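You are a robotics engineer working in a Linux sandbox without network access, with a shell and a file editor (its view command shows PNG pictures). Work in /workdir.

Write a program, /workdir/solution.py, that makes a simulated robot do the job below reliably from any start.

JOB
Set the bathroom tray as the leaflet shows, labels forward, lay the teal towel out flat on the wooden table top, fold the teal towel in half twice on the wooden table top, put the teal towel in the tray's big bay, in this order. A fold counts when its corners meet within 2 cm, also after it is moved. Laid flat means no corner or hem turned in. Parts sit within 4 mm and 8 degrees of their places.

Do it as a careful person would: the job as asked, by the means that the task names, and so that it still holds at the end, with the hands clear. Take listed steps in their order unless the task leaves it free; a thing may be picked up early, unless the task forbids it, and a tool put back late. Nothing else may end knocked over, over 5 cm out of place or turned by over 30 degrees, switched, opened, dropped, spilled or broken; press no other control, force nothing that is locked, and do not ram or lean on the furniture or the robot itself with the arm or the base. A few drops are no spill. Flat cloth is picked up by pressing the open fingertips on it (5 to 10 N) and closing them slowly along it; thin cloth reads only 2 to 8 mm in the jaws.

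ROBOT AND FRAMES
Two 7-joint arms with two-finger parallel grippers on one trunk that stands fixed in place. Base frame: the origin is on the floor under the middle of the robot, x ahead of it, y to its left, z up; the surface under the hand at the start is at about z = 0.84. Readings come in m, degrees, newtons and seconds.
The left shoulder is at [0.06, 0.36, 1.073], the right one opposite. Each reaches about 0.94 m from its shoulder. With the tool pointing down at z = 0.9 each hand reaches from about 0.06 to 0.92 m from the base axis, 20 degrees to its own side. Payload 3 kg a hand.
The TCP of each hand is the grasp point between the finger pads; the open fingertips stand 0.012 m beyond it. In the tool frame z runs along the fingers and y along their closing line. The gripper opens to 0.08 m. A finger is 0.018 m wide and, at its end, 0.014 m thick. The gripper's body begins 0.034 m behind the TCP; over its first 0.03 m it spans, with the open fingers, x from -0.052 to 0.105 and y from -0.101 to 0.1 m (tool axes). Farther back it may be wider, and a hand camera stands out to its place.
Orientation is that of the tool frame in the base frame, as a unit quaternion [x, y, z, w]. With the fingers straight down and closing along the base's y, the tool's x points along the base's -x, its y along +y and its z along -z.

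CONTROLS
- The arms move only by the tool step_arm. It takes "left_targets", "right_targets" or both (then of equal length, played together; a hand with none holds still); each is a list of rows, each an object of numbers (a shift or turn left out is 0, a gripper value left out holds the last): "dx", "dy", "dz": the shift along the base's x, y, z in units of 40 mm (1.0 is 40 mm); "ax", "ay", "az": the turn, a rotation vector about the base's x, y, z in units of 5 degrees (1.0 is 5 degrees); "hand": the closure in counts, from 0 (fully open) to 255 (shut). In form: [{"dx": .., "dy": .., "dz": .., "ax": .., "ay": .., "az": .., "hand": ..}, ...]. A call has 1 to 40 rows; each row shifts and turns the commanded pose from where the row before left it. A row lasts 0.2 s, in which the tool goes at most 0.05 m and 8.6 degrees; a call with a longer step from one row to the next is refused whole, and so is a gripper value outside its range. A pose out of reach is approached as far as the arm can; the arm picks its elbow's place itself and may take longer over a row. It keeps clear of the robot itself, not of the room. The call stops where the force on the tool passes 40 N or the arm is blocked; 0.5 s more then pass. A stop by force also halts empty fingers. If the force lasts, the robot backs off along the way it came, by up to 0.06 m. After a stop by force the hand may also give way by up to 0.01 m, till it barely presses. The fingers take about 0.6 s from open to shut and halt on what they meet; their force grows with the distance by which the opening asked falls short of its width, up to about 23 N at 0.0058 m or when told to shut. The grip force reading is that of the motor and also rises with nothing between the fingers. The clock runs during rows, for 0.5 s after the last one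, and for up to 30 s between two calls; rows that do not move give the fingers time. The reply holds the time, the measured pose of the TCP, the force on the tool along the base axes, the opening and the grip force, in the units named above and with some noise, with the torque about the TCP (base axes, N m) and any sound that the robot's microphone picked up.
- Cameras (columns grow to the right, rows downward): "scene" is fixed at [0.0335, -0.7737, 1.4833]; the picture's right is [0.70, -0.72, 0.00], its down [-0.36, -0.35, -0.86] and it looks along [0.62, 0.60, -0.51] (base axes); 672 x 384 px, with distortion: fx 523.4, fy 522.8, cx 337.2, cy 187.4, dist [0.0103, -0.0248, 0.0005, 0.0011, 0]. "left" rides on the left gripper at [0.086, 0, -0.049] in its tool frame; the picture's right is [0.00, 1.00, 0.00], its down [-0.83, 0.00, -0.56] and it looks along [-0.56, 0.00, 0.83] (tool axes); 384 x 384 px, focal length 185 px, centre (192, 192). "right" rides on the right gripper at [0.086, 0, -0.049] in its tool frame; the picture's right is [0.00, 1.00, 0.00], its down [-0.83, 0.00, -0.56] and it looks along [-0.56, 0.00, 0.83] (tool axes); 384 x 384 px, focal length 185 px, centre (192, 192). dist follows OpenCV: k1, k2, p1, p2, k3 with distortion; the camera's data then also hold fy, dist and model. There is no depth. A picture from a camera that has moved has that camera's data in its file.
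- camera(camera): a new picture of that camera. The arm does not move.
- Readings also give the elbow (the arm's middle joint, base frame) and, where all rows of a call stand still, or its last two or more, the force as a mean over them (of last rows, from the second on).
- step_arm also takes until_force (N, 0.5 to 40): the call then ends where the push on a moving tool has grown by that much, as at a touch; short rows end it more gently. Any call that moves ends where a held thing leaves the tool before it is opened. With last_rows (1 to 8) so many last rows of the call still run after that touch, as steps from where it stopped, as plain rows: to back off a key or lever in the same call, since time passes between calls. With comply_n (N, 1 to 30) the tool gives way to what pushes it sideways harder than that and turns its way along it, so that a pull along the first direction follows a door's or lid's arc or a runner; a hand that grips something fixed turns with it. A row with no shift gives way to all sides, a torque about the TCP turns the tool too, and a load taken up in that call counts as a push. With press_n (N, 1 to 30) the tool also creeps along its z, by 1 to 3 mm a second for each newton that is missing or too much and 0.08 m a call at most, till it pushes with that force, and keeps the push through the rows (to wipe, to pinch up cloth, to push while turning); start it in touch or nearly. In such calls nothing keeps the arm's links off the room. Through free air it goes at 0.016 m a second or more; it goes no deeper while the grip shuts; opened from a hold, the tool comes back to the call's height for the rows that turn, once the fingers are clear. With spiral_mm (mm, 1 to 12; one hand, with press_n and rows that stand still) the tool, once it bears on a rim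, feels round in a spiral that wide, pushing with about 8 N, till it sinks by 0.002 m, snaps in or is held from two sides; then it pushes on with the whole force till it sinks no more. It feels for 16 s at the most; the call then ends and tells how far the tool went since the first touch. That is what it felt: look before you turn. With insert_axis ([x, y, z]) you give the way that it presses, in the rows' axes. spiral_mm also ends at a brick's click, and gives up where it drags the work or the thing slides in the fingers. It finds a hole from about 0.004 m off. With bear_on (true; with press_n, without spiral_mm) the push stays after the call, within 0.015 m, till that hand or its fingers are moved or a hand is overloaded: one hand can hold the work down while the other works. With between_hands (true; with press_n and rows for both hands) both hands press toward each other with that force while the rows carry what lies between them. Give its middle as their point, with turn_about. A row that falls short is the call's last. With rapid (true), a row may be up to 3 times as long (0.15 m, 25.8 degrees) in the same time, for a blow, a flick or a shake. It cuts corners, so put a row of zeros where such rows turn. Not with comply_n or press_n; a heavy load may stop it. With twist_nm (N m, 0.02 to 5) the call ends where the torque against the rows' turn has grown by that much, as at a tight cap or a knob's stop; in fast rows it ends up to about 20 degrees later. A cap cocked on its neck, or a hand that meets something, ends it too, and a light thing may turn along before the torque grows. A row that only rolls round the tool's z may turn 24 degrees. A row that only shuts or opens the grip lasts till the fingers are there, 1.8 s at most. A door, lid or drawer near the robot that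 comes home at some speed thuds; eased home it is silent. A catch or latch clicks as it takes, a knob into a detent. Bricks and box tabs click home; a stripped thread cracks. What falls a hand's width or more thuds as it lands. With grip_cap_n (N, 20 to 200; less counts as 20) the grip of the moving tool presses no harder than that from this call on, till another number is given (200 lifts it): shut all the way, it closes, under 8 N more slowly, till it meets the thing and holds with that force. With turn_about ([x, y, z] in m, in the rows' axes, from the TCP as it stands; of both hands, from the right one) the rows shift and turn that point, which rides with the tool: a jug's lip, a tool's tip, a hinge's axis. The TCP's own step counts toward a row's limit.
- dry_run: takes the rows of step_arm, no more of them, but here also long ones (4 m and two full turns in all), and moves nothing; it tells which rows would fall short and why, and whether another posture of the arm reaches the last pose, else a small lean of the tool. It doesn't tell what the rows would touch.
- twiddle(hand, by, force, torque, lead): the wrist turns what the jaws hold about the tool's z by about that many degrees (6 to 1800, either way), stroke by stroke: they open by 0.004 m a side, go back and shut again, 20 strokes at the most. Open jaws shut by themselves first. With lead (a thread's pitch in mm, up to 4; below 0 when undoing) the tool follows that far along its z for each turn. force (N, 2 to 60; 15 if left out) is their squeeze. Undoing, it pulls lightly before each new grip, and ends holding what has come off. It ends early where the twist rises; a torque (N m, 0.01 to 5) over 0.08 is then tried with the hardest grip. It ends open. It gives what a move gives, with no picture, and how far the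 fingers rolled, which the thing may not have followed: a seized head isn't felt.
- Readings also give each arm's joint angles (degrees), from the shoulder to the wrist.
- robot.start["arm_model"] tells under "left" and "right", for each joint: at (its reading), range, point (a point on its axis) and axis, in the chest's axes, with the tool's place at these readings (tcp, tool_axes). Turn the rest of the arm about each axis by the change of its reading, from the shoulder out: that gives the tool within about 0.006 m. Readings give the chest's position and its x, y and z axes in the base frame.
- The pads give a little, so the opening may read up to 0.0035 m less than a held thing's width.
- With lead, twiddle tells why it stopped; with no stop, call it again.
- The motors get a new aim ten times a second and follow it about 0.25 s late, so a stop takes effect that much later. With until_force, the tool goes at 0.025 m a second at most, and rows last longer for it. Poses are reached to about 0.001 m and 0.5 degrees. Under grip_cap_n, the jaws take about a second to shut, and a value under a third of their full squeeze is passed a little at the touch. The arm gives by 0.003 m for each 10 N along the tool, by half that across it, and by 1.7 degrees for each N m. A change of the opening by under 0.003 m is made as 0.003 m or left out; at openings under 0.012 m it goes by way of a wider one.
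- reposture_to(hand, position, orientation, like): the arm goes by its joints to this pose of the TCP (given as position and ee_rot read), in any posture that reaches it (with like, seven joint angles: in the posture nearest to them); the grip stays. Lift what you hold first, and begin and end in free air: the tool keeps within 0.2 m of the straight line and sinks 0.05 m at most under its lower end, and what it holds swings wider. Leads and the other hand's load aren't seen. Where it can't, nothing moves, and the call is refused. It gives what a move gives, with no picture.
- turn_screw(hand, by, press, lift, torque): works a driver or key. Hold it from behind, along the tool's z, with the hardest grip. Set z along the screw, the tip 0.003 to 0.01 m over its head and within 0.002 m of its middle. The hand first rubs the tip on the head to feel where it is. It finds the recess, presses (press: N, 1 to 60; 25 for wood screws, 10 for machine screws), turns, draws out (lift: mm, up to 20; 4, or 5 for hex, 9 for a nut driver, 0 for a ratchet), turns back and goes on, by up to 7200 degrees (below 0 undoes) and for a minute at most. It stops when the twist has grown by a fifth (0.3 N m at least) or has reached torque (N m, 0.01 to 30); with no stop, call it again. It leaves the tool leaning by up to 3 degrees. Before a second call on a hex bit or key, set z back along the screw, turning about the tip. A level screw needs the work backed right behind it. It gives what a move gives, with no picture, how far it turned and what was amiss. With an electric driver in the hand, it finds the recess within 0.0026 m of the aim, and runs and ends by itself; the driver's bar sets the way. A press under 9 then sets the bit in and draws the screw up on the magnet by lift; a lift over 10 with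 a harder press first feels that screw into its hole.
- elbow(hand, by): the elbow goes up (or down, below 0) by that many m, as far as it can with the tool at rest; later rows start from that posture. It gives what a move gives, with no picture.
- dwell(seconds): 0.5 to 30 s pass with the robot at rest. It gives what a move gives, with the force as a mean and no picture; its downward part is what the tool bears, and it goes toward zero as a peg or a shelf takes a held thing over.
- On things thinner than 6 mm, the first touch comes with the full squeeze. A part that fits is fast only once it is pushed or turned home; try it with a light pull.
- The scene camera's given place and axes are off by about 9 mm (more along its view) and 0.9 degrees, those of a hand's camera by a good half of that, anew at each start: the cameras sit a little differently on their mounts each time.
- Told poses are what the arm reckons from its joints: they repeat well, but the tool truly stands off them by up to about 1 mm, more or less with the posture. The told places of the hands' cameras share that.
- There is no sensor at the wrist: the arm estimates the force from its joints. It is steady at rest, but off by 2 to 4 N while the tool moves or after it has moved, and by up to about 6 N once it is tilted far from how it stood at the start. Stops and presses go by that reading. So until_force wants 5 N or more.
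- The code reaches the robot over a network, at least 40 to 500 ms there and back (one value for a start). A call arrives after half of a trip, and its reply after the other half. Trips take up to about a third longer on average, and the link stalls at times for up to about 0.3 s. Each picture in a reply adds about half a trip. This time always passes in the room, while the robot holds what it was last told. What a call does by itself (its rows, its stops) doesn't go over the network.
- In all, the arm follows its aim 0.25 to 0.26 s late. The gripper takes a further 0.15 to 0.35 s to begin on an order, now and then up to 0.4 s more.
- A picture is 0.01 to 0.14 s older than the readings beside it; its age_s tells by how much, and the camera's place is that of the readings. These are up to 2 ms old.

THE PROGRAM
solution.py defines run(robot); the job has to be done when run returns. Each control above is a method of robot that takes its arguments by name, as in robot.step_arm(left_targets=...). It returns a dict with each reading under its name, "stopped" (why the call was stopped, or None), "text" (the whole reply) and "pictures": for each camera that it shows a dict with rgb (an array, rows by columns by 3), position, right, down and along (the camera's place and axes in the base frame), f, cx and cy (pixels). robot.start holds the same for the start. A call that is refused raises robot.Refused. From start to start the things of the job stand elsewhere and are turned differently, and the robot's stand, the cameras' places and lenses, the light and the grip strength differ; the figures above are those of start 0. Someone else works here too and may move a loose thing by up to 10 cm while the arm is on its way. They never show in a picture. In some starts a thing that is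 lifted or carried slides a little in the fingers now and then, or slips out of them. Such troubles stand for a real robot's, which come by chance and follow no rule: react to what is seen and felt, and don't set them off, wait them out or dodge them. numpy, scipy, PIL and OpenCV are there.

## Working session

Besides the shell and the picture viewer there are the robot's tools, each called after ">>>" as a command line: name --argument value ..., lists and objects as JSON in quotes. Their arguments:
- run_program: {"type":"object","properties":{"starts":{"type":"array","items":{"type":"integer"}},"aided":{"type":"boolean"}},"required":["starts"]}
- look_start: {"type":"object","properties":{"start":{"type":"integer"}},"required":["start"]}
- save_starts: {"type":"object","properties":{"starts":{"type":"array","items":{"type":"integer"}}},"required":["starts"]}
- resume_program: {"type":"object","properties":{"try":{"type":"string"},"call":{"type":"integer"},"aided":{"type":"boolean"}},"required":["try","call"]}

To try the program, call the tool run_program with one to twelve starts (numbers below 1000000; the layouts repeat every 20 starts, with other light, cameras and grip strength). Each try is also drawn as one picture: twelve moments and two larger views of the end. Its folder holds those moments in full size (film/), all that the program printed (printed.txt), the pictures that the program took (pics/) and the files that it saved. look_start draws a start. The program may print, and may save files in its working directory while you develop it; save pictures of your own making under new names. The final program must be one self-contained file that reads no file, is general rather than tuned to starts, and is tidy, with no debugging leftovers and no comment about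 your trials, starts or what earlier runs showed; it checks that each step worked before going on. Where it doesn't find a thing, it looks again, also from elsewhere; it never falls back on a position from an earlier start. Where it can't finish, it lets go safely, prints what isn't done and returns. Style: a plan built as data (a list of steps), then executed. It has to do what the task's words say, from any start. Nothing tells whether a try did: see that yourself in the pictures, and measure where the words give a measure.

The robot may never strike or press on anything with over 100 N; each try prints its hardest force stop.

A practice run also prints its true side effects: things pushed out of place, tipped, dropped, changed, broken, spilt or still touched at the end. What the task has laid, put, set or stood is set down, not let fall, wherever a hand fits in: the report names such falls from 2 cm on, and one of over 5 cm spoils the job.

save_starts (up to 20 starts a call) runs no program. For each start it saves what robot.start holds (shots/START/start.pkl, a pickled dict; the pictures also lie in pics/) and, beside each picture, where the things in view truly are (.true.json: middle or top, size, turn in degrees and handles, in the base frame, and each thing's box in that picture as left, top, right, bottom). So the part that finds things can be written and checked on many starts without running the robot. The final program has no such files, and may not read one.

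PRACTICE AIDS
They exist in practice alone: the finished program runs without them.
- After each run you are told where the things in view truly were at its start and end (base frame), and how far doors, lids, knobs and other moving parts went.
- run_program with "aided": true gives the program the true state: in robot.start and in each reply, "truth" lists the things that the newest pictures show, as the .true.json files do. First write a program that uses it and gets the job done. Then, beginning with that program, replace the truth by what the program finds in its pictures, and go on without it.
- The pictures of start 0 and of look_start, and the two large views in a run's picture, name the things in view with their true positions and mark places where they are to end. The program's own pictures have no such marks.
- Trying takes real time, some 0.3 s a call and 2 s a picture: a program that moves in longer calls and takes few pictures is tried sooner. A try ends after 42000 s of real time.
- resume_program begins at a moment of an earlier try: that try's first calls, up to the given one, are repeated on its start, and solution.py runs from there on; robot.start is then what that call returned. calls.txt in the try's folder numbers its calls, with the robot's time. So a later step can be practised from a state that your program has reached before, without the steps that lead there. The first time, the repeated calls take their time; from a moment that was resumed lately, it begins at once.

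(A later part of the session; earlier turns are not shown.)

```bash
cd /workdir; cat dev/cloth.py dev/towel.py
```

```text
TOWEL_LENGTH, TOWEL_WIDTH, PLY = 0.412, 0.29, 0.0055
OUTLINE_STEP = 0.002


@dataclass
class Corner:
    """A tip of the towel's outline; its flaw tells how little it looks like a flat corner of the cloth."""
    xy: np.ndarray
    ahead: np.ndarray
    behind: np.ndarray
    index: int
    flaw: float


class Cloth:
    """The towel and the table round it, as one view shows them from above."""

    def __init__(self, view, chart, z):
        self.chart = chart
        teal = chart.of(view, view.colour("teal"), z)
        self.seen = np.isfinite(teal)
        self.wood = chart.of(view, view.colour("wood"), TABLE) > 0.5
        self.light = chart.of(view, view.tones[..., 2], z)
        patches = cv2.morphologyEx(np.uint8(teal > 0.5), cv2.MORPH_CLOSE, np.ones((5, 5)))
        contours = cv2.findContours(patches, cv2.RETR_EXTERNAL, cv2.CHAIN_APPROX_NONE)[0]
        contour = max(contours, key=cv2.contourArea, default=None)
        self.area = 0.0 if contour is None else cv2.contourArea(contour) * chart.cell ** 2
        if self.area < 0.0015:
            raise Setback("the towel was not found")
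        ring = ndimage.gaussian_filter1d(chart.place(contour[:, 0, ::-1]), 1.5, axis=0, mode="wrap")
        run = np.cumsum(np.linalg.norm(ring - np.roll(ring, 1, 0), axis=1))
        self.outline = np.array([np.interp(np.arange(0.0, run[-1], OUTLINE_STEP), run, axis, period=run[-1]) for axis in ring.T]).T
        self.inside = chart.mask(self.outline)

    @property
    def middle(self):
        return self.chart.xy[self.inside].mean(0)

    @property
    def is_whole(self):
        """Whether all of the outline was in sight."""
        return not np.any(ndimage.binary_dilation(self.inside, iterations=3) & ~self.seen)

    def near(self, xy, radius):
        return np.linalg.norm(self.chart.xy - xy, axis=2) < radius

    def is_bare(self, xy, radius):
        return self.wood[self.near(xy, radius)].mean() > 0.97

    def table_front(self):
        """The x of the table's front edge."""
        top = (self.wood | self.inside).sum(1) / np.maximum(self.seen.sum(1), 1)
        return self.chart.place((np.argmax(top > 0.5), 0))[0]

    def corner_at(self, index):
        middles, ways, crook = [], [], 0.0
        for sense in (1, -1):
            side = self.outline.take(index + sense * np.arange(4, 21), 0, mode="wrap")
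            middles.append(side.mean(0))
            _, spread, axes = np.linalg.svd(side - middles[-1])
            ways.append(axes[0] * np.sign(axes[0] @ (side[-1] - side[0])))
            crook += spread[1] / math.sqrt(len(side))
        tip = self.outline[index]
        angle = wrap(heading(ways[1]) - heading(ways[0]))
        if 40.0 < angle < 140.0:
            tip = middles[0] + ways[0] * np.linalg.solve(np.c_[ways[0], -ways[1]], middles[1] - middles[0])[0]
        patch = self.near(tip + 0.025 * unit(ways[0] + ways[1]), 0.013) & self.seen
        shading = self.light[patch].std() if patch.any() else 1.0
        flaw = abs(angle - 90.0) / 35 + crook / 0.004 + np.linalg.norm(tip - self.outline[index]) / 0.012 + shading / 0.12
        return Corner(tip, ways[0], ways[1], index, flaw)

    def corners(self):
        """The tips of the outline that are in sight, the likeliest corners first."""
        ahead, behind = (np.roll(self.outline, k, 0) - self.outline for k in (-12, 12))
        bulge = np.sum(ahead[:, ::-1] * [-1, 1] * behind, 1) > 0
        sharp = np.where(bulge, -np.linalg.norm(ahead - behind, axis=1), -1.0)
        tips = np.flatnonzero((sharp == ndimage.maximum_filter1d(sharp, 25, mode="wrap")) & (sharp > -0.043))
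        found = [self.corner_at(index) for index in tips if self.seen[self.near(self.outline[index], 0.008)].all()]
        return sorted(found, key=lambda corner: corner.flaw)

    def hems(self):
        """Pairs of corners with a hem of the towel between them, the likeliest first, and the length of that hem."""
        found = []
        for first, second in itertools.permutations(self.corners(), 2):
            run = (second.index - first.index) % len(self.outline) * OUTLINE_STEP
            chord = np.linalg.norm(second.xy - first.xy)
            length = TOWEL_WIDTH if chord < TOWEL_WIDTH + 0.025 else TOWEL_LENGTH
            flaw = first.flaw + second.flaw + (run - chord) / 0.04 + abs(length - chord) / 0.04
            found.append((flaw, first, second, length))
        return [hem[1:] for hem in sorted(found, key=lambda hem: hem[0]) if hem[0] < 4.6]

    def quad(self):
        """The corners of a four-sided outline: near left, near right, far right and far left."""
        turn = wrap(cv2.minAreaRect(np.float32(self.outline * 1000))[2], 90.0)
        return [self.corner_at(int(np.argmax(self.outline @ towards(turn + angle)))) for angle in (135, 225, 315, 45)]

    def has_sides(self, size):
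        """Whether the outline is a rectangle of this size, with no corner or hem turned in or sticking out."""
        tips = np.array([corner.xy for corner in self.quad()])
        sides = np.sort(np.linalg.norm(tips - np.roll(tips, 1, 0), axis=1))
        bow = max(abs(depth_inside(tips, xy)) for xy in self.outline)
        return np.abs(sides - np.repeat(size[::-1], 2)).max() < 0.018 and bow < 0.016 and self.area > 0.93 * size[0] * size[1]


# The towel's sides when it lies flat, folded once and folded twice.
FLAT, STRIP, PACKET = (TOWEL_LENGTH, TOWEL_WIDTH), (TOWEL_LENGTH, 0.145), (0.21, 0.145)
PRESS = 7.0
# The inner layer gains on the outer one in the second fold, so the first fold leaves it this much short.
LAYER_LEAD = 0.005
# The ways of the hands: how far along, and how high over the table.
DRAG_ARC = ((0.05, 0.375), (0.11, 0.35), (0.19, 0.30), (0.27, 0.22), (0.34, 0.13), (0.385, 0.03))
LAY_ARC = ((0.04, 0.285), (0.09, 0.26), (0.15, 0.22), (0.21, 0.16), (0.26, 0.09), (0.288, 0.027))
# The same, by shares of the whole way.
FIRST_FOLD_ARC = ((0.1, 0.06), (0.45, 0.135), (0.6, 0.13), (0.9, 0.06), (1.0, 0.03))
SECOND_FOLD_ARC = ((0.08, 0.06), (0.42, 0.17), (0.6, 0.165), (0.9, 0.08), (1.0, 0.045))
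STOW_ARC = ((0.0, 0.205), (0.2, 0.165), (0.5, 0.13), (0.8, 0.085), (1.0, 0.035))


@dataclass
class Pinch:
    """Where the open fingers are pressed on the cloth. A ploughing pinch keeps its inner finger still."""
    pose: np.ndarray
    opening: float
    plough: np.ndarray = None


def on_table(p, gap):
    """The pose, at the height at which its lowest fingertip is this far over the table."""
    axes = tool_axes(p)
    return shifted(p, dz=TABLE + gap + FINGERTIP * abs(axes[2, 2]) + 0.009 * abs(axes[2, 0]) - p[2])


def corner_pinch(hand, tip, along, inward, yaw, lean=0.0):
    """A pinch across the hem that runs from the tip along this way."""
    p = pose(tip + 0.025 * along + 0.013 * inward, TABLE + 0.02, yaw, lean * along)
    return Pinch(on_table(in_reach(hand, p), 0.0035), 0.047)


def hem_pinch(hand, hem, inward, yaw, bite, gap, layers):
    """A pinch with one finger on the table outside the hem and the other on top of the layers."""
    opening = bite + gap
    tilt = math.degrees(math.asin((layers - 1) * PLY / (opening + 0.014)))
    p = in_reach(hand, pose(hem + inward * (bite - gap) / 2, TABLE + 0.02, yaw, inward * tilt))
    along, closing = tool_axes(p)[:, 2], tool_axes(p)[:, 1]
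    p = on_table(shifted(p, *(-FINGERTIP * along[:2])), 0.003 + abs(closing[2]) * (opening / 2 + 0.01))
    return Pinch(p, opening, closing * np.sign(closing[:2] @ inward))


def arc(hand, start, end, shape, floor=TABLE):
    """Poses from one to the other at the heights of the shape."""
    return [in_reach(hand, pose(p, floor + z, p[3], p[4:])) for p, z in ((start + (end - start) * t, z) for t, z in shape)]


class TowelFolder:
    """Lays the towel out beside the tray, with its long side across the robot, folds it and puts it in the bay."""

    def __init__(self, arms, eyes, setter):
        self.arms, self.eyes, self.setter = arms, eyes, setter
        self.front = None
        self.cloth = None
        self.twists = {}
        self.tows = 0

    # Seeing

    @property
    def side(self):
        """The y of the tray's side that faces the towel."""
        return placed(solid((TRAY_OUTLINE, 0.0)), self.setter.tray)[:, 1].min()

    def look(self, layers=1, at=None):
        """Clears the hands and looks down on the towel, from other places too till all of it is in sight."""
        near = self.setter.tray[0] - 0.185 if self.front is None else self.front
        at = np.array([near + 0.29, self.side - 0.24]) if at is None else at
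        chart = Chart((near - 0.12, self.side - 0.75), (near + 0.46, self.side + 0.22), 0.0015)
        self.cloth = None
        for _ in range(3):
            self.rise()
            goals = {"left": pose((near + 0.07, self.side + 0.28), 1.18, -30.0), "right": in_reach("right", pose(at, 1.16, 0.0, LOOK_DOWN))}
            self.arms.travel(goals, opening=0.08, rest=1)
            self.cloth = Cloth(self.eyes.look("right"), chart, TABLE + 0.001 + 0.003 * layers)
            if self.cloth.is_whole:
                break
            at = np.array([min(self.cloth.outline[:, 0].max() - 0.03, near + 0.36), self.cloth.middle[1]])
        if self.front is None:
            self.front = self.cloth.table_front()

    def corner_near(self, hand, xy, radius):
        """The likeliest corner of the towel that the hand's camera shows near this place."""
        cloth = Cloth(self.eyes.look(hand), Chart(xy - radius - 0.06, xy + radius + 0.06, 0.001), TABLE + 0.004)
        corners = [corner for corner in cloth.corners() if np.linalg.norm(corner.xy - xy) < radius and corner.flaw < 3.5]
        if not corners:
            raise Setback("the towel's corner is not where it should be")
        return corners[0]

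    def is_over_table(self, xy):
        return self.front + 0.008 < xy[0] < self.front + 0.35 and xy[1] < self.side - 0.015

    def lies_flat(self):
        return self.cloth is not None and self.cloth.has_sides(FLAT) and self.lies_ready()

    def lies_folded_once(self):
        return self.cloth is not None and self.cloth.has_sides(STRIP)

    def lies_folded_twice(self):
        return self.cloth is not None and self.cloth.has_sides(PACKET)

    def lies_ready(self):
        """Whether the hands can get at the corners and fold the towel where it lies."""
        near_left, near_right, far_right, far_left = tips = [corner.xy for corner in self.cloth.quad()]
        reach = np.linalg.norm(far_left - SHOULDER["left"][:2])
        return all(map(self.is_over_table, tips)) and reach < 0.94 and abs(heading(near_right - near_left) + 90.0) < 20.0

    # Handling

    def rise(self):
        low = {hand: self.arms.pose(hand) for hand in HANDS if self.arms.pose(hand)[2] < 0.99}
        if low:
            self.arms.move({hand: shifted(p, dz=1.02 - p[2]) for hand, p in low.items()})

    def hover(self, pinches):
        """Brings the open hands over their pinches."""
        ways = {hand: [in_reach(hand, shifted(pinch.pose, dz=z)) for z in (0.17, 0.06)] for hand, pinch in pinches.items()}
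        self.arms.travel(ways, opening=next(iter(pinches.values())).opening, rest=1)
        for hand, way in ways.items():
            self.arms.check(hand, way[-1])

    def aim(self, pinches, tips):
        """Hovers, and shifts each pinch by as much as its corner turns out to lie elsewhere."""
        self.hover(pinches)
        for hand, tip in tips.items():
            pinches[hand].pose[:2] += self.corner_near(hand, tip, 0.015).xy - tip

    def pinch(self, pinches, layers=1):
        """Presses the fingertips on the cloth and closes them slowly."""
        self.arms.move({hand: [shifted(pinch.pose, dz=0.025), pinch.pose] for hand, pinch in pinches.items()}, step=0.025)
        rows = {}
        for hand, pinch in pinches.items():
            if pinch.plough is None:
                rows[hand] = [{"hand": counts(pinch.opening * share)} for share in (2 / 3, 1 / 3, 0.0)]
            else:
                shift = self.arms.row(pinch.pose, shifted(pinch.pose, *(pinch.plough * pinch.opening / 16)))
                rows[hand] = [{}, *(shift | {"hand": counts(pinch.opening * k / 8)} for k in range(7, 0, -1)), {"hand": 255.0}, {}, {}]
        self.arms.play(rows, press_n=PRESS)
        self.check_held(pinches, layers)

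    def check_held(self, hands, layers=1):
        for hand in hands:
            if self.arms.width(hand) < {1: 0.0015, 2: 0.007, 4: 0.0115}[layers]:
                raise Setback(f"the {hand} hand does not hold all that it should of the towel")

    def carry(self, ways, layers=1, step=0.03):
        self.arms.move(ways, step=step)
        self.check_held(ways, layers)
        if max(self.arms.miss(hand, way[-1])[0] for hand, way in ways.items()) > 0.015:
            raise Setback("the hands fell short with the towel")

    def span(self, xy, z, direction, length, inward=0.0, back=0.0):
        """The poses in which the hands hold a hem that runs from the left one, at xy, in this direction."""
        along = towards(direction)
        return tuple(in_reach(hand, pose(xy + along * length * (hand == "right"), z, direction + self.twists[hand],
                                         SIDE[hand] * inward * along - (back, 0.0))) for hand in HANDS)

    def carry_hem(self, spans, step=0.03):
        self.carry(dict(zip(HANDS, zip(*spans))), step=step)

    def hem_in_hand(self):
        """The direction and the distance from the left hand to the right one."""
        reach = (self.arms.pose("right") - self.arms.pose("left"))[:2]
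        return heading(reach), np.linalg.norm(reach)

    # Laying flat

    def hem_pinches(self, first, second):
        """Pinches at these two corners, whose hem runs from the first to the second, and their tips; or None."""
        inward = left_of(unit(second.xy - first.xy))
        for left, right in ((first.xy, second.xy), (second.xy, first.xy)):
            along = unit(right - left)
            lean = 18.0 * (np.linalg.norm(right - left) < 0.33)
            if -140.0 < heading(along) < 10.0 and np.linalg.norm(left - SHOULDER["left"][:2]) < 0.9:
                return ({"left": corner_pinch("left", left, along, inward, heading(along), lean),
                         "right": corner_pinch("right", right, -along, inward, heading(along) + 180.0, lean)},
                        {"left": left, "right": right})
        return None

    def drag_open(self):
        """With a short hem in the hands: draws the towel out toward the robot and gives the right hand its far left corner."""
        y = self.side - 0.07
        far = min(self.front + 0.36, SHOULDER["left"][0] + math.sqrt(0.83 ** 2 - (y - SHOULDER["left"][1]) ** 2))
        length = TOWEL_WIDTH - 0.047

        def at(back, z, direction=-88.0):
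            return self.span(np.array([far - back, y]), TABLE + z, direction, length, 15.0)

        direction, held = self.hem_in_hand()
        lifted = self.span(self.arms.pose("left")[:2] + 0.03 * left_of(towards(direction)), 1.0, direction, held, 18.0)
        self.carry_hem([lifted, at(0.12, 0.44, -75.0), at(0.03, 0.44, -85.0)], step=0.04)
        self.carry_hem([at(0.0, 0.43)], step=0.008)
        backs, heights = np.transpose(DRAG_ARC)
        last = min(backs[-1], far - 0.315)
        self.carry_hem([at(back, np.interp(back, backs, heights)) for back in (*backs[backs < last - 0.01], last)])
        self.arms.grip(["right"], 0.05)
        self.arms.move({"left": pose((far - backs[-1], y + 0.02), TABLE + 0.025, -88.0, (0.0, -15.0)),
                        "right": shifted(self.arms.pose("right"), 0.02, -0.02, 0.06)})
        self.arms.travel({"right": pose((far - 0.04, y - 0.19), 1.05, 45.0)}, opening=0.08, rest=1)
        corner = self.corner_near("right", np.array([far - 0.02, y + 0.02]), 0.07)
        pinches = {"right": corner_pinch("right", corner.xy, corner.ahead, left_of(corner.ahead), heading(-corner.ahead))}
        self.aim(pinches, {"right": corner.xy})
        self.pinch(pinches)
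        self.twists = {"left": -90.0, "right": 0.0}

    def hang_and_lay(self):
        """With a long hem in the hands: hangs the towel over the table's front, draws the hem taut and lays it away."""
        left, right = self.arms.pose("left"), self.arms.pose("right")
        direction, _ = self.hem_in_hand()
        hang = np.array([self.front + 0.005, self.side - 0.06])
        back = float(np.clip((0.335 - hang[0]) * 350, 0.0, 22.0))
        if direction > -45.0:
            yaw = self.twists["right"]
            lift = [(left, pose(right[:2] - 0.03, 0.98, yaw - 10.0)), (left, pose(left[:2] + 0.28 * towards(-45.0), 1.05, yaw - 45.0))]
        else:
            lift = [self.span(left[:2] - (0.03, 0.0), 1.0, direction, 0.33)]
        turning = self.span(np.array([max(hang[0], 0.36), hang[1]]), 1.18, -70.0, 0.29)
        self.carry_hem([*lift, turning, self.span(hang, 1.18, -90.0, 0.30, back=back)], step=0.045)
        self.arms.touch({"right": self.span(hang, 1.18, -90.0, 0.38, back=back)[1]}, 7, step=0.01)
        length = self.hem_in_hand()[1] - 0.008
        self.carry_hem([self.span(hang + (x, 0.0), TABLE + z, -90.0, length, back=back * max(1.0 - x / 0.15, 0.0)) for x, z in LAY_ARC])
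        self.arms.grip(HANDS, 0.05)

    def tow(self):
        """Where no hem can be taken: draws the towel along the table by one corner, so that it falls open another way."""
        corners = [corner for corner in self.cloth.corners() if self.is_over_table(corner.xy)]
        if not corners:
            raise Setback("no corner of the towel can be taken")
        corner = corners[0]
        yaw = 30.0 + wrap(heading(corner.ahead) - 30.0, 180.0)
        pinches = {"right": corner_pinch("right", corner.xy, corner.ahead, left_of(corner.ahead), yaw)}
        self.hover(pinches)
        self.pinch(pinches)
        self.trail("right")

    def trail(self, hand):
        """Lifts the corner that the hand holds, trails the towel across the table from it and lets go."""
        here = self.arms.pose(hand)
        ends = [np.array([self.front + 0.27, self.side - y]) for y in (0.36, 0.12)]
        start, end = ends[::1 if hand == "left" or self.tows % 2 else -1]
        self.tows += 1
        start, end = (pose(xy, 0.0, here[3]) for xy in ((start + end) / 2 if hand == "left" else start, end - (0.2, 0.0)))
        self.arms.move({hand: [shifted(here, dz=max(1.05 - here[2], 0.0)), *arc(hand, start, end, ((0.0, 0.36), (0.5, 0.2), (1.0, 0.03)))]}, step=0.03)
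        self.arms.grip([hand], 0.05)

    def lay_flat(self):
        for _ in range(5):
            if self.cloth is None:
                self.look()
            if self.lies_flat():
                return
            hems = [(grip, length) for first, second, length in self.cloth.hems()
                    if self.is_over_table(first.xy) and self.is_over_table(second.xy) and (grip := self.hem_pinches(first, second))]
            self.twists = {"left": 0.0, "right": 180.0}
            if hems:
                (pinches, tips), length = hems[0]
                self.aim(pinches, tips)
                self.pinch(pinches)
                if length == TOWEL_WIDTH:
                    self.drag_open()
                self.hang_and_lay()
            else:
                self.tow()
            self.look()
        if not self.lies_flat():
            raise Setback("the towel does not lie flat")

    # Folding

    def fold_once(self):
        """Both hands take the near corners over to the far ones."""
        near_left, near_right, far_right, far_left = (corner.xy for corner in self.cloth.quad())
        along, far_along = unit(near_right - near_left), unit(far_right - far_left)
        tips = {"left": near_left, "right": near_right}
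        pinches = {hand: hem_pinch(hand, tip + SIDE[hand] * 0.022 * along, left_of(along), heading(along) + 180.0 * (hand == "right"), 0.038, 0.012, 1)
                   for hand, tip in tips.items()}
        self.aim(pinches, tips)
        self.pinch(pinches)
        middle = (far_left + far_right) / 2 + LAYER_LEAD * far_along - 0.034 * left_of(far_along)
        length, ways = self.hem_in_hand()[1], {}
        for hand in HANDS:
            start = self.arms.pose(hand)
            ways[hand] = arc(hand, start, pose(middle - SIDE[hand] * far_along * length / 2, 0.0, start[3]), FIRST_FOLD_ARC)
        self.carry(ways)
        self.arms.grip(HANDS, 0.05)
        self.look(2)
        if not self.lies_folded_once():
            raise Setback("the corners do not meet after the first fold")

    def fold_twice(self):
        """The right hand takes the strip's left end over to its right end."""
        near_left, near_right, far_right, far_left = (corner.xy for corner in self.cloth.quad())
        along = unit(far_right - far_left)
        across = -left_of(along)
        pinches = {"right": hem_pinch("right", far_left + 0.05 * unit(near_left - far_left), along, heading(-across), 0.045, 0.008, 2.3)}
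        self.aim(pinches, {"right": far_left})
        self.pinch(pinches, 2)
        start = self.arms.pose("right")
        end = pose(far_right + 0.05 * across - (0.045 + LAYER_LEAD) * along, 0.0, start[3])
        self.carry({"right": arc("right", start, end, SECOND_FOLD_ARC)}, 2)
        self.arms.grip(["right"], 0.06)
        self.look(4)
        if not self.lies_folded_twice():
            raise Setback("the corners do not meet after the second fold")

    def stow(self):
        """Lifts the folded towel by its open end and lays it into the bay, fold first."""
        near_left, near_right, far_right, far_left = tips = np.array([corner.xy for corner in self.cloth.quad()])
        inward, across = unit(near_left + far_left - near_right - far_right), unit(near_right - far_right)
        length, middle = (near_left + far_left - near_right - far_right) @ inward / 2, tips.mean(0)
        hems = [far_right + distance * across for distance in (0.042, 0.05, 0.06, 0.07)]
        hem = next((xy for xy in hems if self.cloth.is_bare(xy - 0.022 * inward, 0.012)), hems[-1])
        pinches = {"right": hem_pinch("right", hem, inward, heading(inward) - 90.0, 0.068, 0.01, 4.2)}
        self.aim(pinches, {"right": far_right})
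        self.pinch(pinches, 4)
        start, bay = self.arms.pose("right"), self.setter.on_tray((*BAY_OUTLINE.mean(0), TRAY_FLOOR, 180.0))
        turn = wrap(bay[3] - heading(inward))
        first, last = (pose(bay[:2] + turned(hem + distance * inward - middle, turn), bay[2] + 0.26, start[3] + turn) for distance in (length, 0.05))
        self.carry({"right": [shifted(start, *(0.01 * inward), 0.035)]}, 4)
        lift = [pose(start[:2] + distance * inward, TABLE + z, start[3]) for distance, z in ((0.02, 0.08), (0.10, 0.18), (0.13, 0.26))]
        self.carry({"right": [*lift, first]}, 4)
        self.carry({"right": arc("right", first, last, STOW_ARC, bay[2])}, 4, step=0.02)
        self.arms.grip(["right"], 0.07)
        self.look(6, bay[:2] + (0.05, -0.03))
        if not (self.lies_folded_twice() and self.lies_in_bay()):
            raise Setback("the towel does not lie folded in the bay")

    def lies_in_bay(self):
        bay = placed(solid((BAY_OUTLINE, 0.0)), self.setter.tray)[:, :2]
        return min(depth_inside(bay, xy) for xy in self.cloth.outline) > -0.006

    def let_go(self):
        """After a setback: sets down on the table what the hands still hold of the towel, and looks at it."""
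        holding = [hand for hand in HANDS if 0.0015 < self.arms.width(hand) < 0.02]
        if any(self.arms.pose(hand)[2] > TABLE + 0.07 or self.arms.pose(hand)[0] < self.front for hand in holding):
            hand, other = holding[-1], HANDS[holding[-1] == "left"]
            self.arms.grip([other], 0.05)
            self.arms.move({other: [shifted(self.arms.pose(other), dz=0.08), REST[other]]})
            self.trail(hand)
        self.arms.grip(HANDS, 0.06)
        self.look()
```

```bash
cd /workdir; cat dev/see.py dev/room.py
```

```text
def disc(radius, corners=32):
    angles = np.arange(corners) * 2 * np.pi / corners
    return radius * np.c_[np.cos(angles), np.sin(angles)]


def slab(length, width, rounding=0.002):
    """The outline of a rectangle with rounded corners."""
    arc = turned(disc(rounding, 16), 11.25)
    return arc + np.sign(arc) * [length / 2 - rounding, width / 2 - rounding]


def solid(*levels):
    """The corners of a convex body that has these outlines at these heights."""
    return np.vstack([np.c_[outline, np.full(len(outline), z)] for outline, z in levels])


def placed(points, place):
    """The points of a thing that stands at this place: x, y, z and turn."""
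    return np.c_[turned(points[:, :2], place[3]), points[:, 2]] + place[:3]


def ramp(values, low, high):
    return np.clip((values - low) / (high - low), 0.0, 1.0)


TABLE_TONES = np.array([0.12, -0.26, 5.15])

# How surely a pixel has a colour, by its redness, blueness and brightness against the table's wood.
COLOURS = {
    "orange": lambda red, blue, light: ramp(red, 0.08, 0.18) * np.maximum(
        ramp(blue, -0.35, -0.75) * ramp(light, -1.5, -1.0), ramp(blue, 0.05, -0.05) * ramp(light, -0.3, -0.1)),
    "green": lambda red, blue, light: ramp(red, -0.2, -0.55) * ramp(blue, 0.1, -0.05),
    "pink": lambda red, blue, light: ramp(red - 0.25 * blue, -0.05, 0.08) * ramp(blue, 0.08, 0.26) * ramp(light, -1.7, -1.2),
    "blue": lambda red, blue, light: ramp(blue, 0.3, 0.55) * ramp(red, 0.2, 0.05),
    "yellow": lambda red, blue, light: ramp(blue + 3 * red, -0.12, -0.4) * ramp(red, -0.3, -0.15) * ramp(blue, -0.08, -0.25) * ramp(light, -1.3, -0.8),
    "white": lambda red, blue, light: ramp(blue - red, 0.1, 0.3) * ramp(abs(red + 0.08), 0.2, 0.1) * ramp(blue, 0.45, 0.35) * ramp(light, -0.9, -0.3),
    "label": lambda red, blue, light: ramp(blue, -0.02, 0.12) * ramp(abs(red + 0.05), 0.25, 0.12) * ramp(light, -1.9, -1.4),
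    "teal": lambda red, blue, light: ramp(red, -0.15, -0.55) * ramp(blue, -0.15, 0.0) * ramp(blue, 0.5, 0.4),
    "wood": lambda red, blue, light: ramp(abs(red), 0.14, 0.08) * ramp(blue, 0.16, 0.1) * ramp(blue, -0.4, -0.3) * ramp(light, -1.1, -0.8),
    "brown": lambda red, blue, light: ramp(red + 0.4 * blue, 0.05, 0.18) * ramp(light, -0.1, -0.4),
}


class View:
    """A picture of a hand's camera, with the pose of that hand and the error of the camera's mount."""

    def __init__(self, picture, tcp, tool, opening, mount):
        self.rgb = picture["rgb"].astype(np.float32)
        self.focal = picture["f"]
        self.centre = np.array([picture["cx"], picture["cy"]]) - 0.5
        self.told_origin = np.array(picture["position"], float)
        self.told_axes = np.array([picture["right"], picture["down"], picture["along"]], float).T
        self.tcp, self.tool = np.array(tcp, float), tool
        self.set_mount(mount)
        self.opening = opening
        self.free = ~self.hand_mask(opening)
        logs = np.log(cv2.GaussianBlur(self.rgb, (0, 0), 0.6) + 4.0)
        tones = np.dstack([logs[..., 0] - logs[..., 1], logs[..., 2] - logs[..., 1], logs[..., 1]])
        wood = self.free & np.all(np.abs(tones - TABLE_TONES) < [0.1, 0.16, 0.6], 2)
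        table = np.median(tones[wood], 0) if wood.sum() > 2000 else TABLE_TONES
        gain = np.clip(TABLE_TONES[1] / table[1], 0.85, 1.4)
        self.tones = (tones - table) * [gain, gain, 1.0]
        smooth = np.where(self.free[..., None], cv2.GaussianBlur(np.sqrt(self.rgb), (0, 0), 0.6), np.float32("nan"))
        self.slopes = [cv2.Sobel(smooth, -1, *order, scale=1 / 8) for order in ((1, 0), (0, 1))]

    def colour(self, *names):
        """How surely each pixel has one of these colours; not a number where the hand hides it."""
        sure = np.max([COLOURS[name](*np.moveaxis(self.tones, 2, 0)) for name in names], 0)
        return np.where(self.free, sure, np.nan)

    def set_mount(self, mount):
        self.origin = self.told_origin + self.told_axes @ mount[:3]
        self.axes = self.told_axes @ Rotation.from_rotvec(mount[3:]).as_matrix()

    def pixels(self, points):
        local = (points - self.origin) @ self.axes
        return self.centre + self.focal * local[..., :2] / np.maximum(local[..., 2:], 1e-3)

    def points(self, pixels, z):
        """Where the rays of these pixels meet the level z."""
        flat = (np.asarray(pixels, float) - self.centre) / self.focal
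        rays = np.concatenate([flat, np.ones_like(flat[..., :1])], -1) @ self.axes.T
        return self.origin + rays * (z - self.origin[2]) / np.minimum(rays[..., 2:], -1e-3)

    def mask(self, *solids):
        covered = np.zeros(self.rgb.shape[:2], np.uint8)
        for corners in solids:
            hull = cv2.convexHull(np.clip(self.pixels(corners), -1e4, 1e4).astype(np.float32))
            cv2.fillConvexPoly(covered, np.round(hull * 16).astype(np.int32), 1, shift=4)
        return covered > 0

    def hand_mask(self, opening):
        tip = slab(0.024, 0.021) + [0.0, opening / 2 + 0.007]
        root = slab(0.030, 0.026) + [0.0, opening / 2 + 0.020]
        fingers = [solid((tip, 0.014), (tip, -0.010)), solid((tip, 0.0), (root, -0.020), (root, -0.036))]
        parts = fingers + [f * [1, -1, 1] for f in fingers] + [solid((slab(0.05, 0.22), -0.030), (slab(0.05, 0.22), -0.07))]
        return self.mask(*(self.tcp + part @ self.tool.T for part in parts))

    def sample(self, image, pixels):
        """The image at these pixels; not a number outside it."""
        pixels = np.asarray(pixels, np.float32)
        return cv2.remap(image.astype(np.float32), pixels[..., 0], pixels[..., 1], cv2.INTER_LINEAR,
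                         borderValue=(math.nan,) * 3)

    def outline(self, solids, spacing=3.0):
        """Points of the solids that lie on their joint silhouette, and its outward normals in the picture."""
        flats = [self.pixels(corners).astype(np.float32) for corners in solids]
        hulls = [cv2.convexHull(flat, returnPoints=False)[:, 0] for flat in flats]
        points, normals = [], []
        for corners, flat, hull in zip(solids, flats, hulls):
            sides = flat[np.roll(hull, -1)] - flat[hull]
            lengths = np.maximum(np.linalg.norm(sides, axis=1), 1e-6)
            ends = np.cumsum(lengths)
            stops = np.linspace(0.0, ends[-1], int(np.clip(ends[-1] / spacing, 12, 300)), endpoint=False)
            k = np.searchsorted(ends, stops)
            share = (1.0 - (ends[k] - stops) / lengths[k])[:, None]
            near, far = hull[k], np.roll(hull, -1)[k]
            depth = np.maximum((corners - self.origin) @ self.axes[:, 2], 1e-3)[:, None]
            share = share * depth[near] / (share * depth[near] + (1 - share) * depth[far])
            spots = corners[near] * (1 - share) + corners[far] * share
            bare = np.ones(len(spots), bool)
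            for other, other_hull in zip(flats, hulls):
                if other is not flat:
                    bare &= [cv2.pointPolygonTest(other[other_hull], tuple(p), True) < -1.0 for p in self.pixels(spots)]
            points.append(spots[bare])
            normals.append((sides[k][:, ::-1] * [1, -1] / lengths[k, None])[bare])
        return np.vstack(points), np.vstack(normals)

    def edges(self, image, points, normals, reach):
        """Near each point, the pixel where the image falls most steeply along the normal, and that fall."""
        steps = np.arange(-reach - 1.5, reach + 1.6, 0.5)
        start = self.pixels(points)
        line = start[:, None] + steps[:, None] * normals[:, None]
        aside = normals[:, None, ::-1] * [1, -1]
        profile = sum(self.sample(image, line + k * aside) for k in (-1, 0, 1)) / 3
        fall = profile[:, :-4] - profile[:, 4:]
        seen = np.isfinite(fall).all(1)
        fall = np.nan_to_num(fall)
        best = np.argmax(fall[:, 1:-1] * (1.0 - 0.3 * (steps[3:-3] / reach) ** 2), 1) + 1
        before, peak, after = (fall[np.arange(len(best)), best + k] for k in (-1, 0, 1))
        nudge = np.clip(0.5 * (after - before) / np.maximum(2 * peak - before - after, 1e-6), -1, 1)
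        return start + (steps[best + 2] + 0.5 * nudge)[:, None] * normals, np.where(seen, np.maximum(peak, 0.0), 0.0), seen


def shell(x, y, up, spacing):
    """Points on the faces of a box, in the tool frame; up counts from the TCP toward the wrist."""
    ticks = [np.linspace(a, b, math.ceil((b - a) / spacing) + 1) for a, b in (x, y, up)]
    grid = np.stack(np.meshgrid(*ticks, indexing="ij"), -1)
    face = np.ones(grid.shape[:3], bool)
    face[1:-1, 1:-1, 1:-1] = False
    return grid[face] * [1, 1, -1]


HAND_BODY = np.vstack([
    shell((-0.021, 0.021), (-0.103, 0.103), (0.034, 0.055), 0.016),
    shell((-0.027, 0.027), (-0.103, 0.103), (0.065, 0.085), 0.016),
    shell((-0.033, 0.033), (-0.103, 0.103), (0.10, 0.18), 0.018),
    shell((-0.052, -0.03), (-0.02, 0.02), (0.038, 0.056), 0.014),
    shell((0.03, 0.11), (-0.018, 0.018), (0.045, 0.09), 0.016),
    solid(*((disc(0.039 if up < 0.12 else 0.046, 16), -up) for up in np.arange(0.07, 0.21, 0.015)))])


def hand_points(*openings):
    """Points on the hand with its fingers at these openings, in the tool frame."""
    finger = np.vstack([shell((-0.009, 0.009), (0.0, 0.014), (-FINGERTIP, 0.008), 0.007),
                        shell((-0.011, 0.011), (0.006, 0.026), (0.018, 0.034), 0.011)])
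    return np.vstack([HAND_BODY] + [(finger + [0.0, opening / 2, 0.0]) * [1, side, 1] for opening in openings for side in (1, -1)])


def block(place, size, rounding=0.0):
    """An upright prism with rounded corners that stands at this place."""
    return np.array([place[0], place[1], place[2] + size[2] / 2, *towards(place[3]), *np.divide(size, 2), rounding])


def clearance(points, blocks):
    """The least distance of the points from the blocks, up to 0.02 m."""
    least, low, high = 0.02, points.min(0), points.max(0)
    for x, y, z, cos, sin, half_x, half_y, half_z, rounding in blocks:
        span = np.array([abs(cos) * half_x + abs(sin) * half_y, abs(sin) * half_x + abs(cos) * half_y, half_z]) + least
        if np.any(low > (x, y, z) + span) or np.any(high < (x, y, z) - span):
            continue
        dx, dy, dz = (points - (x, y, z)).T
        over_x = np.maximum(np.abs(cos * dx + sin * dy) - half_x + rounding, 0.0)
        over_y = np.maximum(np.abs(cos * dy - sin * dx) - half_y + rounding, 0.0)
        beside = np.maximum(np.hypot(over_x, over_y) - rounding, 0.0)
        least = min(least, np.hypot(beside, np.maximum(np.abs(dz) - half_z, 0.0)).min())
    return least


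def pose_clearance(p, points, blocks):
    return clearance(p[:3] + points @ tool_axes(p).T, blocks)


def reachable(hand, p):
    if wrist_distance(hand, p) > WRIST_REACH + 0.003:
        return False
    bend, turn = wrist_angles(hand, p)
    return bend >= 12.0 and -200.0 <= turn <= 116.0


def leg_is_free(hand, a, b, points, blocks, margin):
    stops = math.ceil(np.linalg.norm((b - a)[:3]) / 0.015 + np.linalg.norm((b - a)[3:]) / 9.0)
    return all(wrist_distance(hand, p) <= WRIST_REACH + 0.008 and pose_clearance(p, points, blocks) >= margin
               for p in np.linspace(a, b, stops + 1)[1:])


def bends(start, goal, load, blocks, stops):
    """The stops on the shortest level way on which the load, given by points about its place, keeps clear."""
    nodes = np.vstack([start, stops, goal])
    lengths = np.zeros((len(nodes), len(nodes)))
    for (i, a), (j, b) in itertools.combinations(enumerate(nodes), 2):
        length = np.linalg.norm(b - a)
        line = np.c_[np.linspace(a, b, math.ceil(length / 0.01) + 1), np.zeros(math.ceil(length / 0.01) + 1)]
        room = clearance((line[:, None] + load).reshape(-1, 3), blocks)
        lengths[i, j] = (room >= 0.0045) * (length + 0.02 + 10.0 * max(0.012 - room, 0.0))
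    before = csgraph.dijkstra(lengths, directed=False, indices=0, return_predecessors=True)[1]
    way, node = [], before[-1]
    while node > 0:
        way, node = [nodes[node]] + way, before[node]
    return way


def route(hand, start, goal, points, blocks, load=None, stops=None):
    """The poses of the lowest free way from start to goal, or None. A load is carried round things by way of the stops."""
    margin = 0.009 if load is None else 0.004
    ends = [min(margin, pose_clearance(p, points, blocks) - 0.001) for p in (start, goal)]
    for level in np.arange(min(start[2], goal[2]), max(start[2], goal[2], 1.12) + 0.02, 0.02):
        first, last = (shifted(p, dz=max(level - p[2], 0.0)) for p in (start, goal))
        ways = [[]]
        if load is not None:
            ways = [bends(first[:2], last[:2], load + [0.0, 0.0, level], blocks, stops)]
            ways += sorted(stops[:, None], key=lambda way: np.linalg.norm(way - [start[:2], goal[:2]], axis=1).sum())[:10]
        for way in ways:
            middle = [np.r_[xy, level, between[3:]] for xy, between in zip(way, np.linspace(first, last, len(way) + 2)[1:])]
            path = [start, first, *middle, last, goal]
            margins = [ends[0], *[max(min(ends), 0.003)] * (len(middle) + 1), ends[1]]
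            if all(leg_is_free(hand, a, b, points, blocks, least) for a, b, least in zip(path, path[1:], margins)):
                return [b for a, b in zip(path, path[1:]) if np.any(a != b)] or [goal]
    return None


# Place and size in the tray's frame: its walls and its strip.
TRAY_BLOCKS = (((-0.136, 0.0, 0.0), (0.008, 0.30, TRAY_RIM)), ((0.136, 0.0, 0.0), (0.008, 0.30, TRAY_RIM)),
               ((0.0, -0.146, 0.0), (0.28, 0.008, TRAY_RIM)), ((0.0, 0.101, 0.0), (0.28, 0.098, TRAY_RIM)))
# What the hands keep out of beside the tray: the scale's pan, its body, the tub and the laundry in it.
KEEP_OUT = (((0.264, 0.269, 0.206), (0.324, 0.334, 0.02), 0.0), ((0.264, 0.269, 0.19), (0.29, 0.30, 0.02), 0.0),
            ((0.261, 0.27, 0.0), (0.24, 0.21, 0.16), 0.01),
            ((-0.046, 0.301, 0.0), (0.27, 0.22, 0.098), 0.01), ((-0.04, 0.31, 0.0), (0.2, 0.16, 0.14), 0.05))
```

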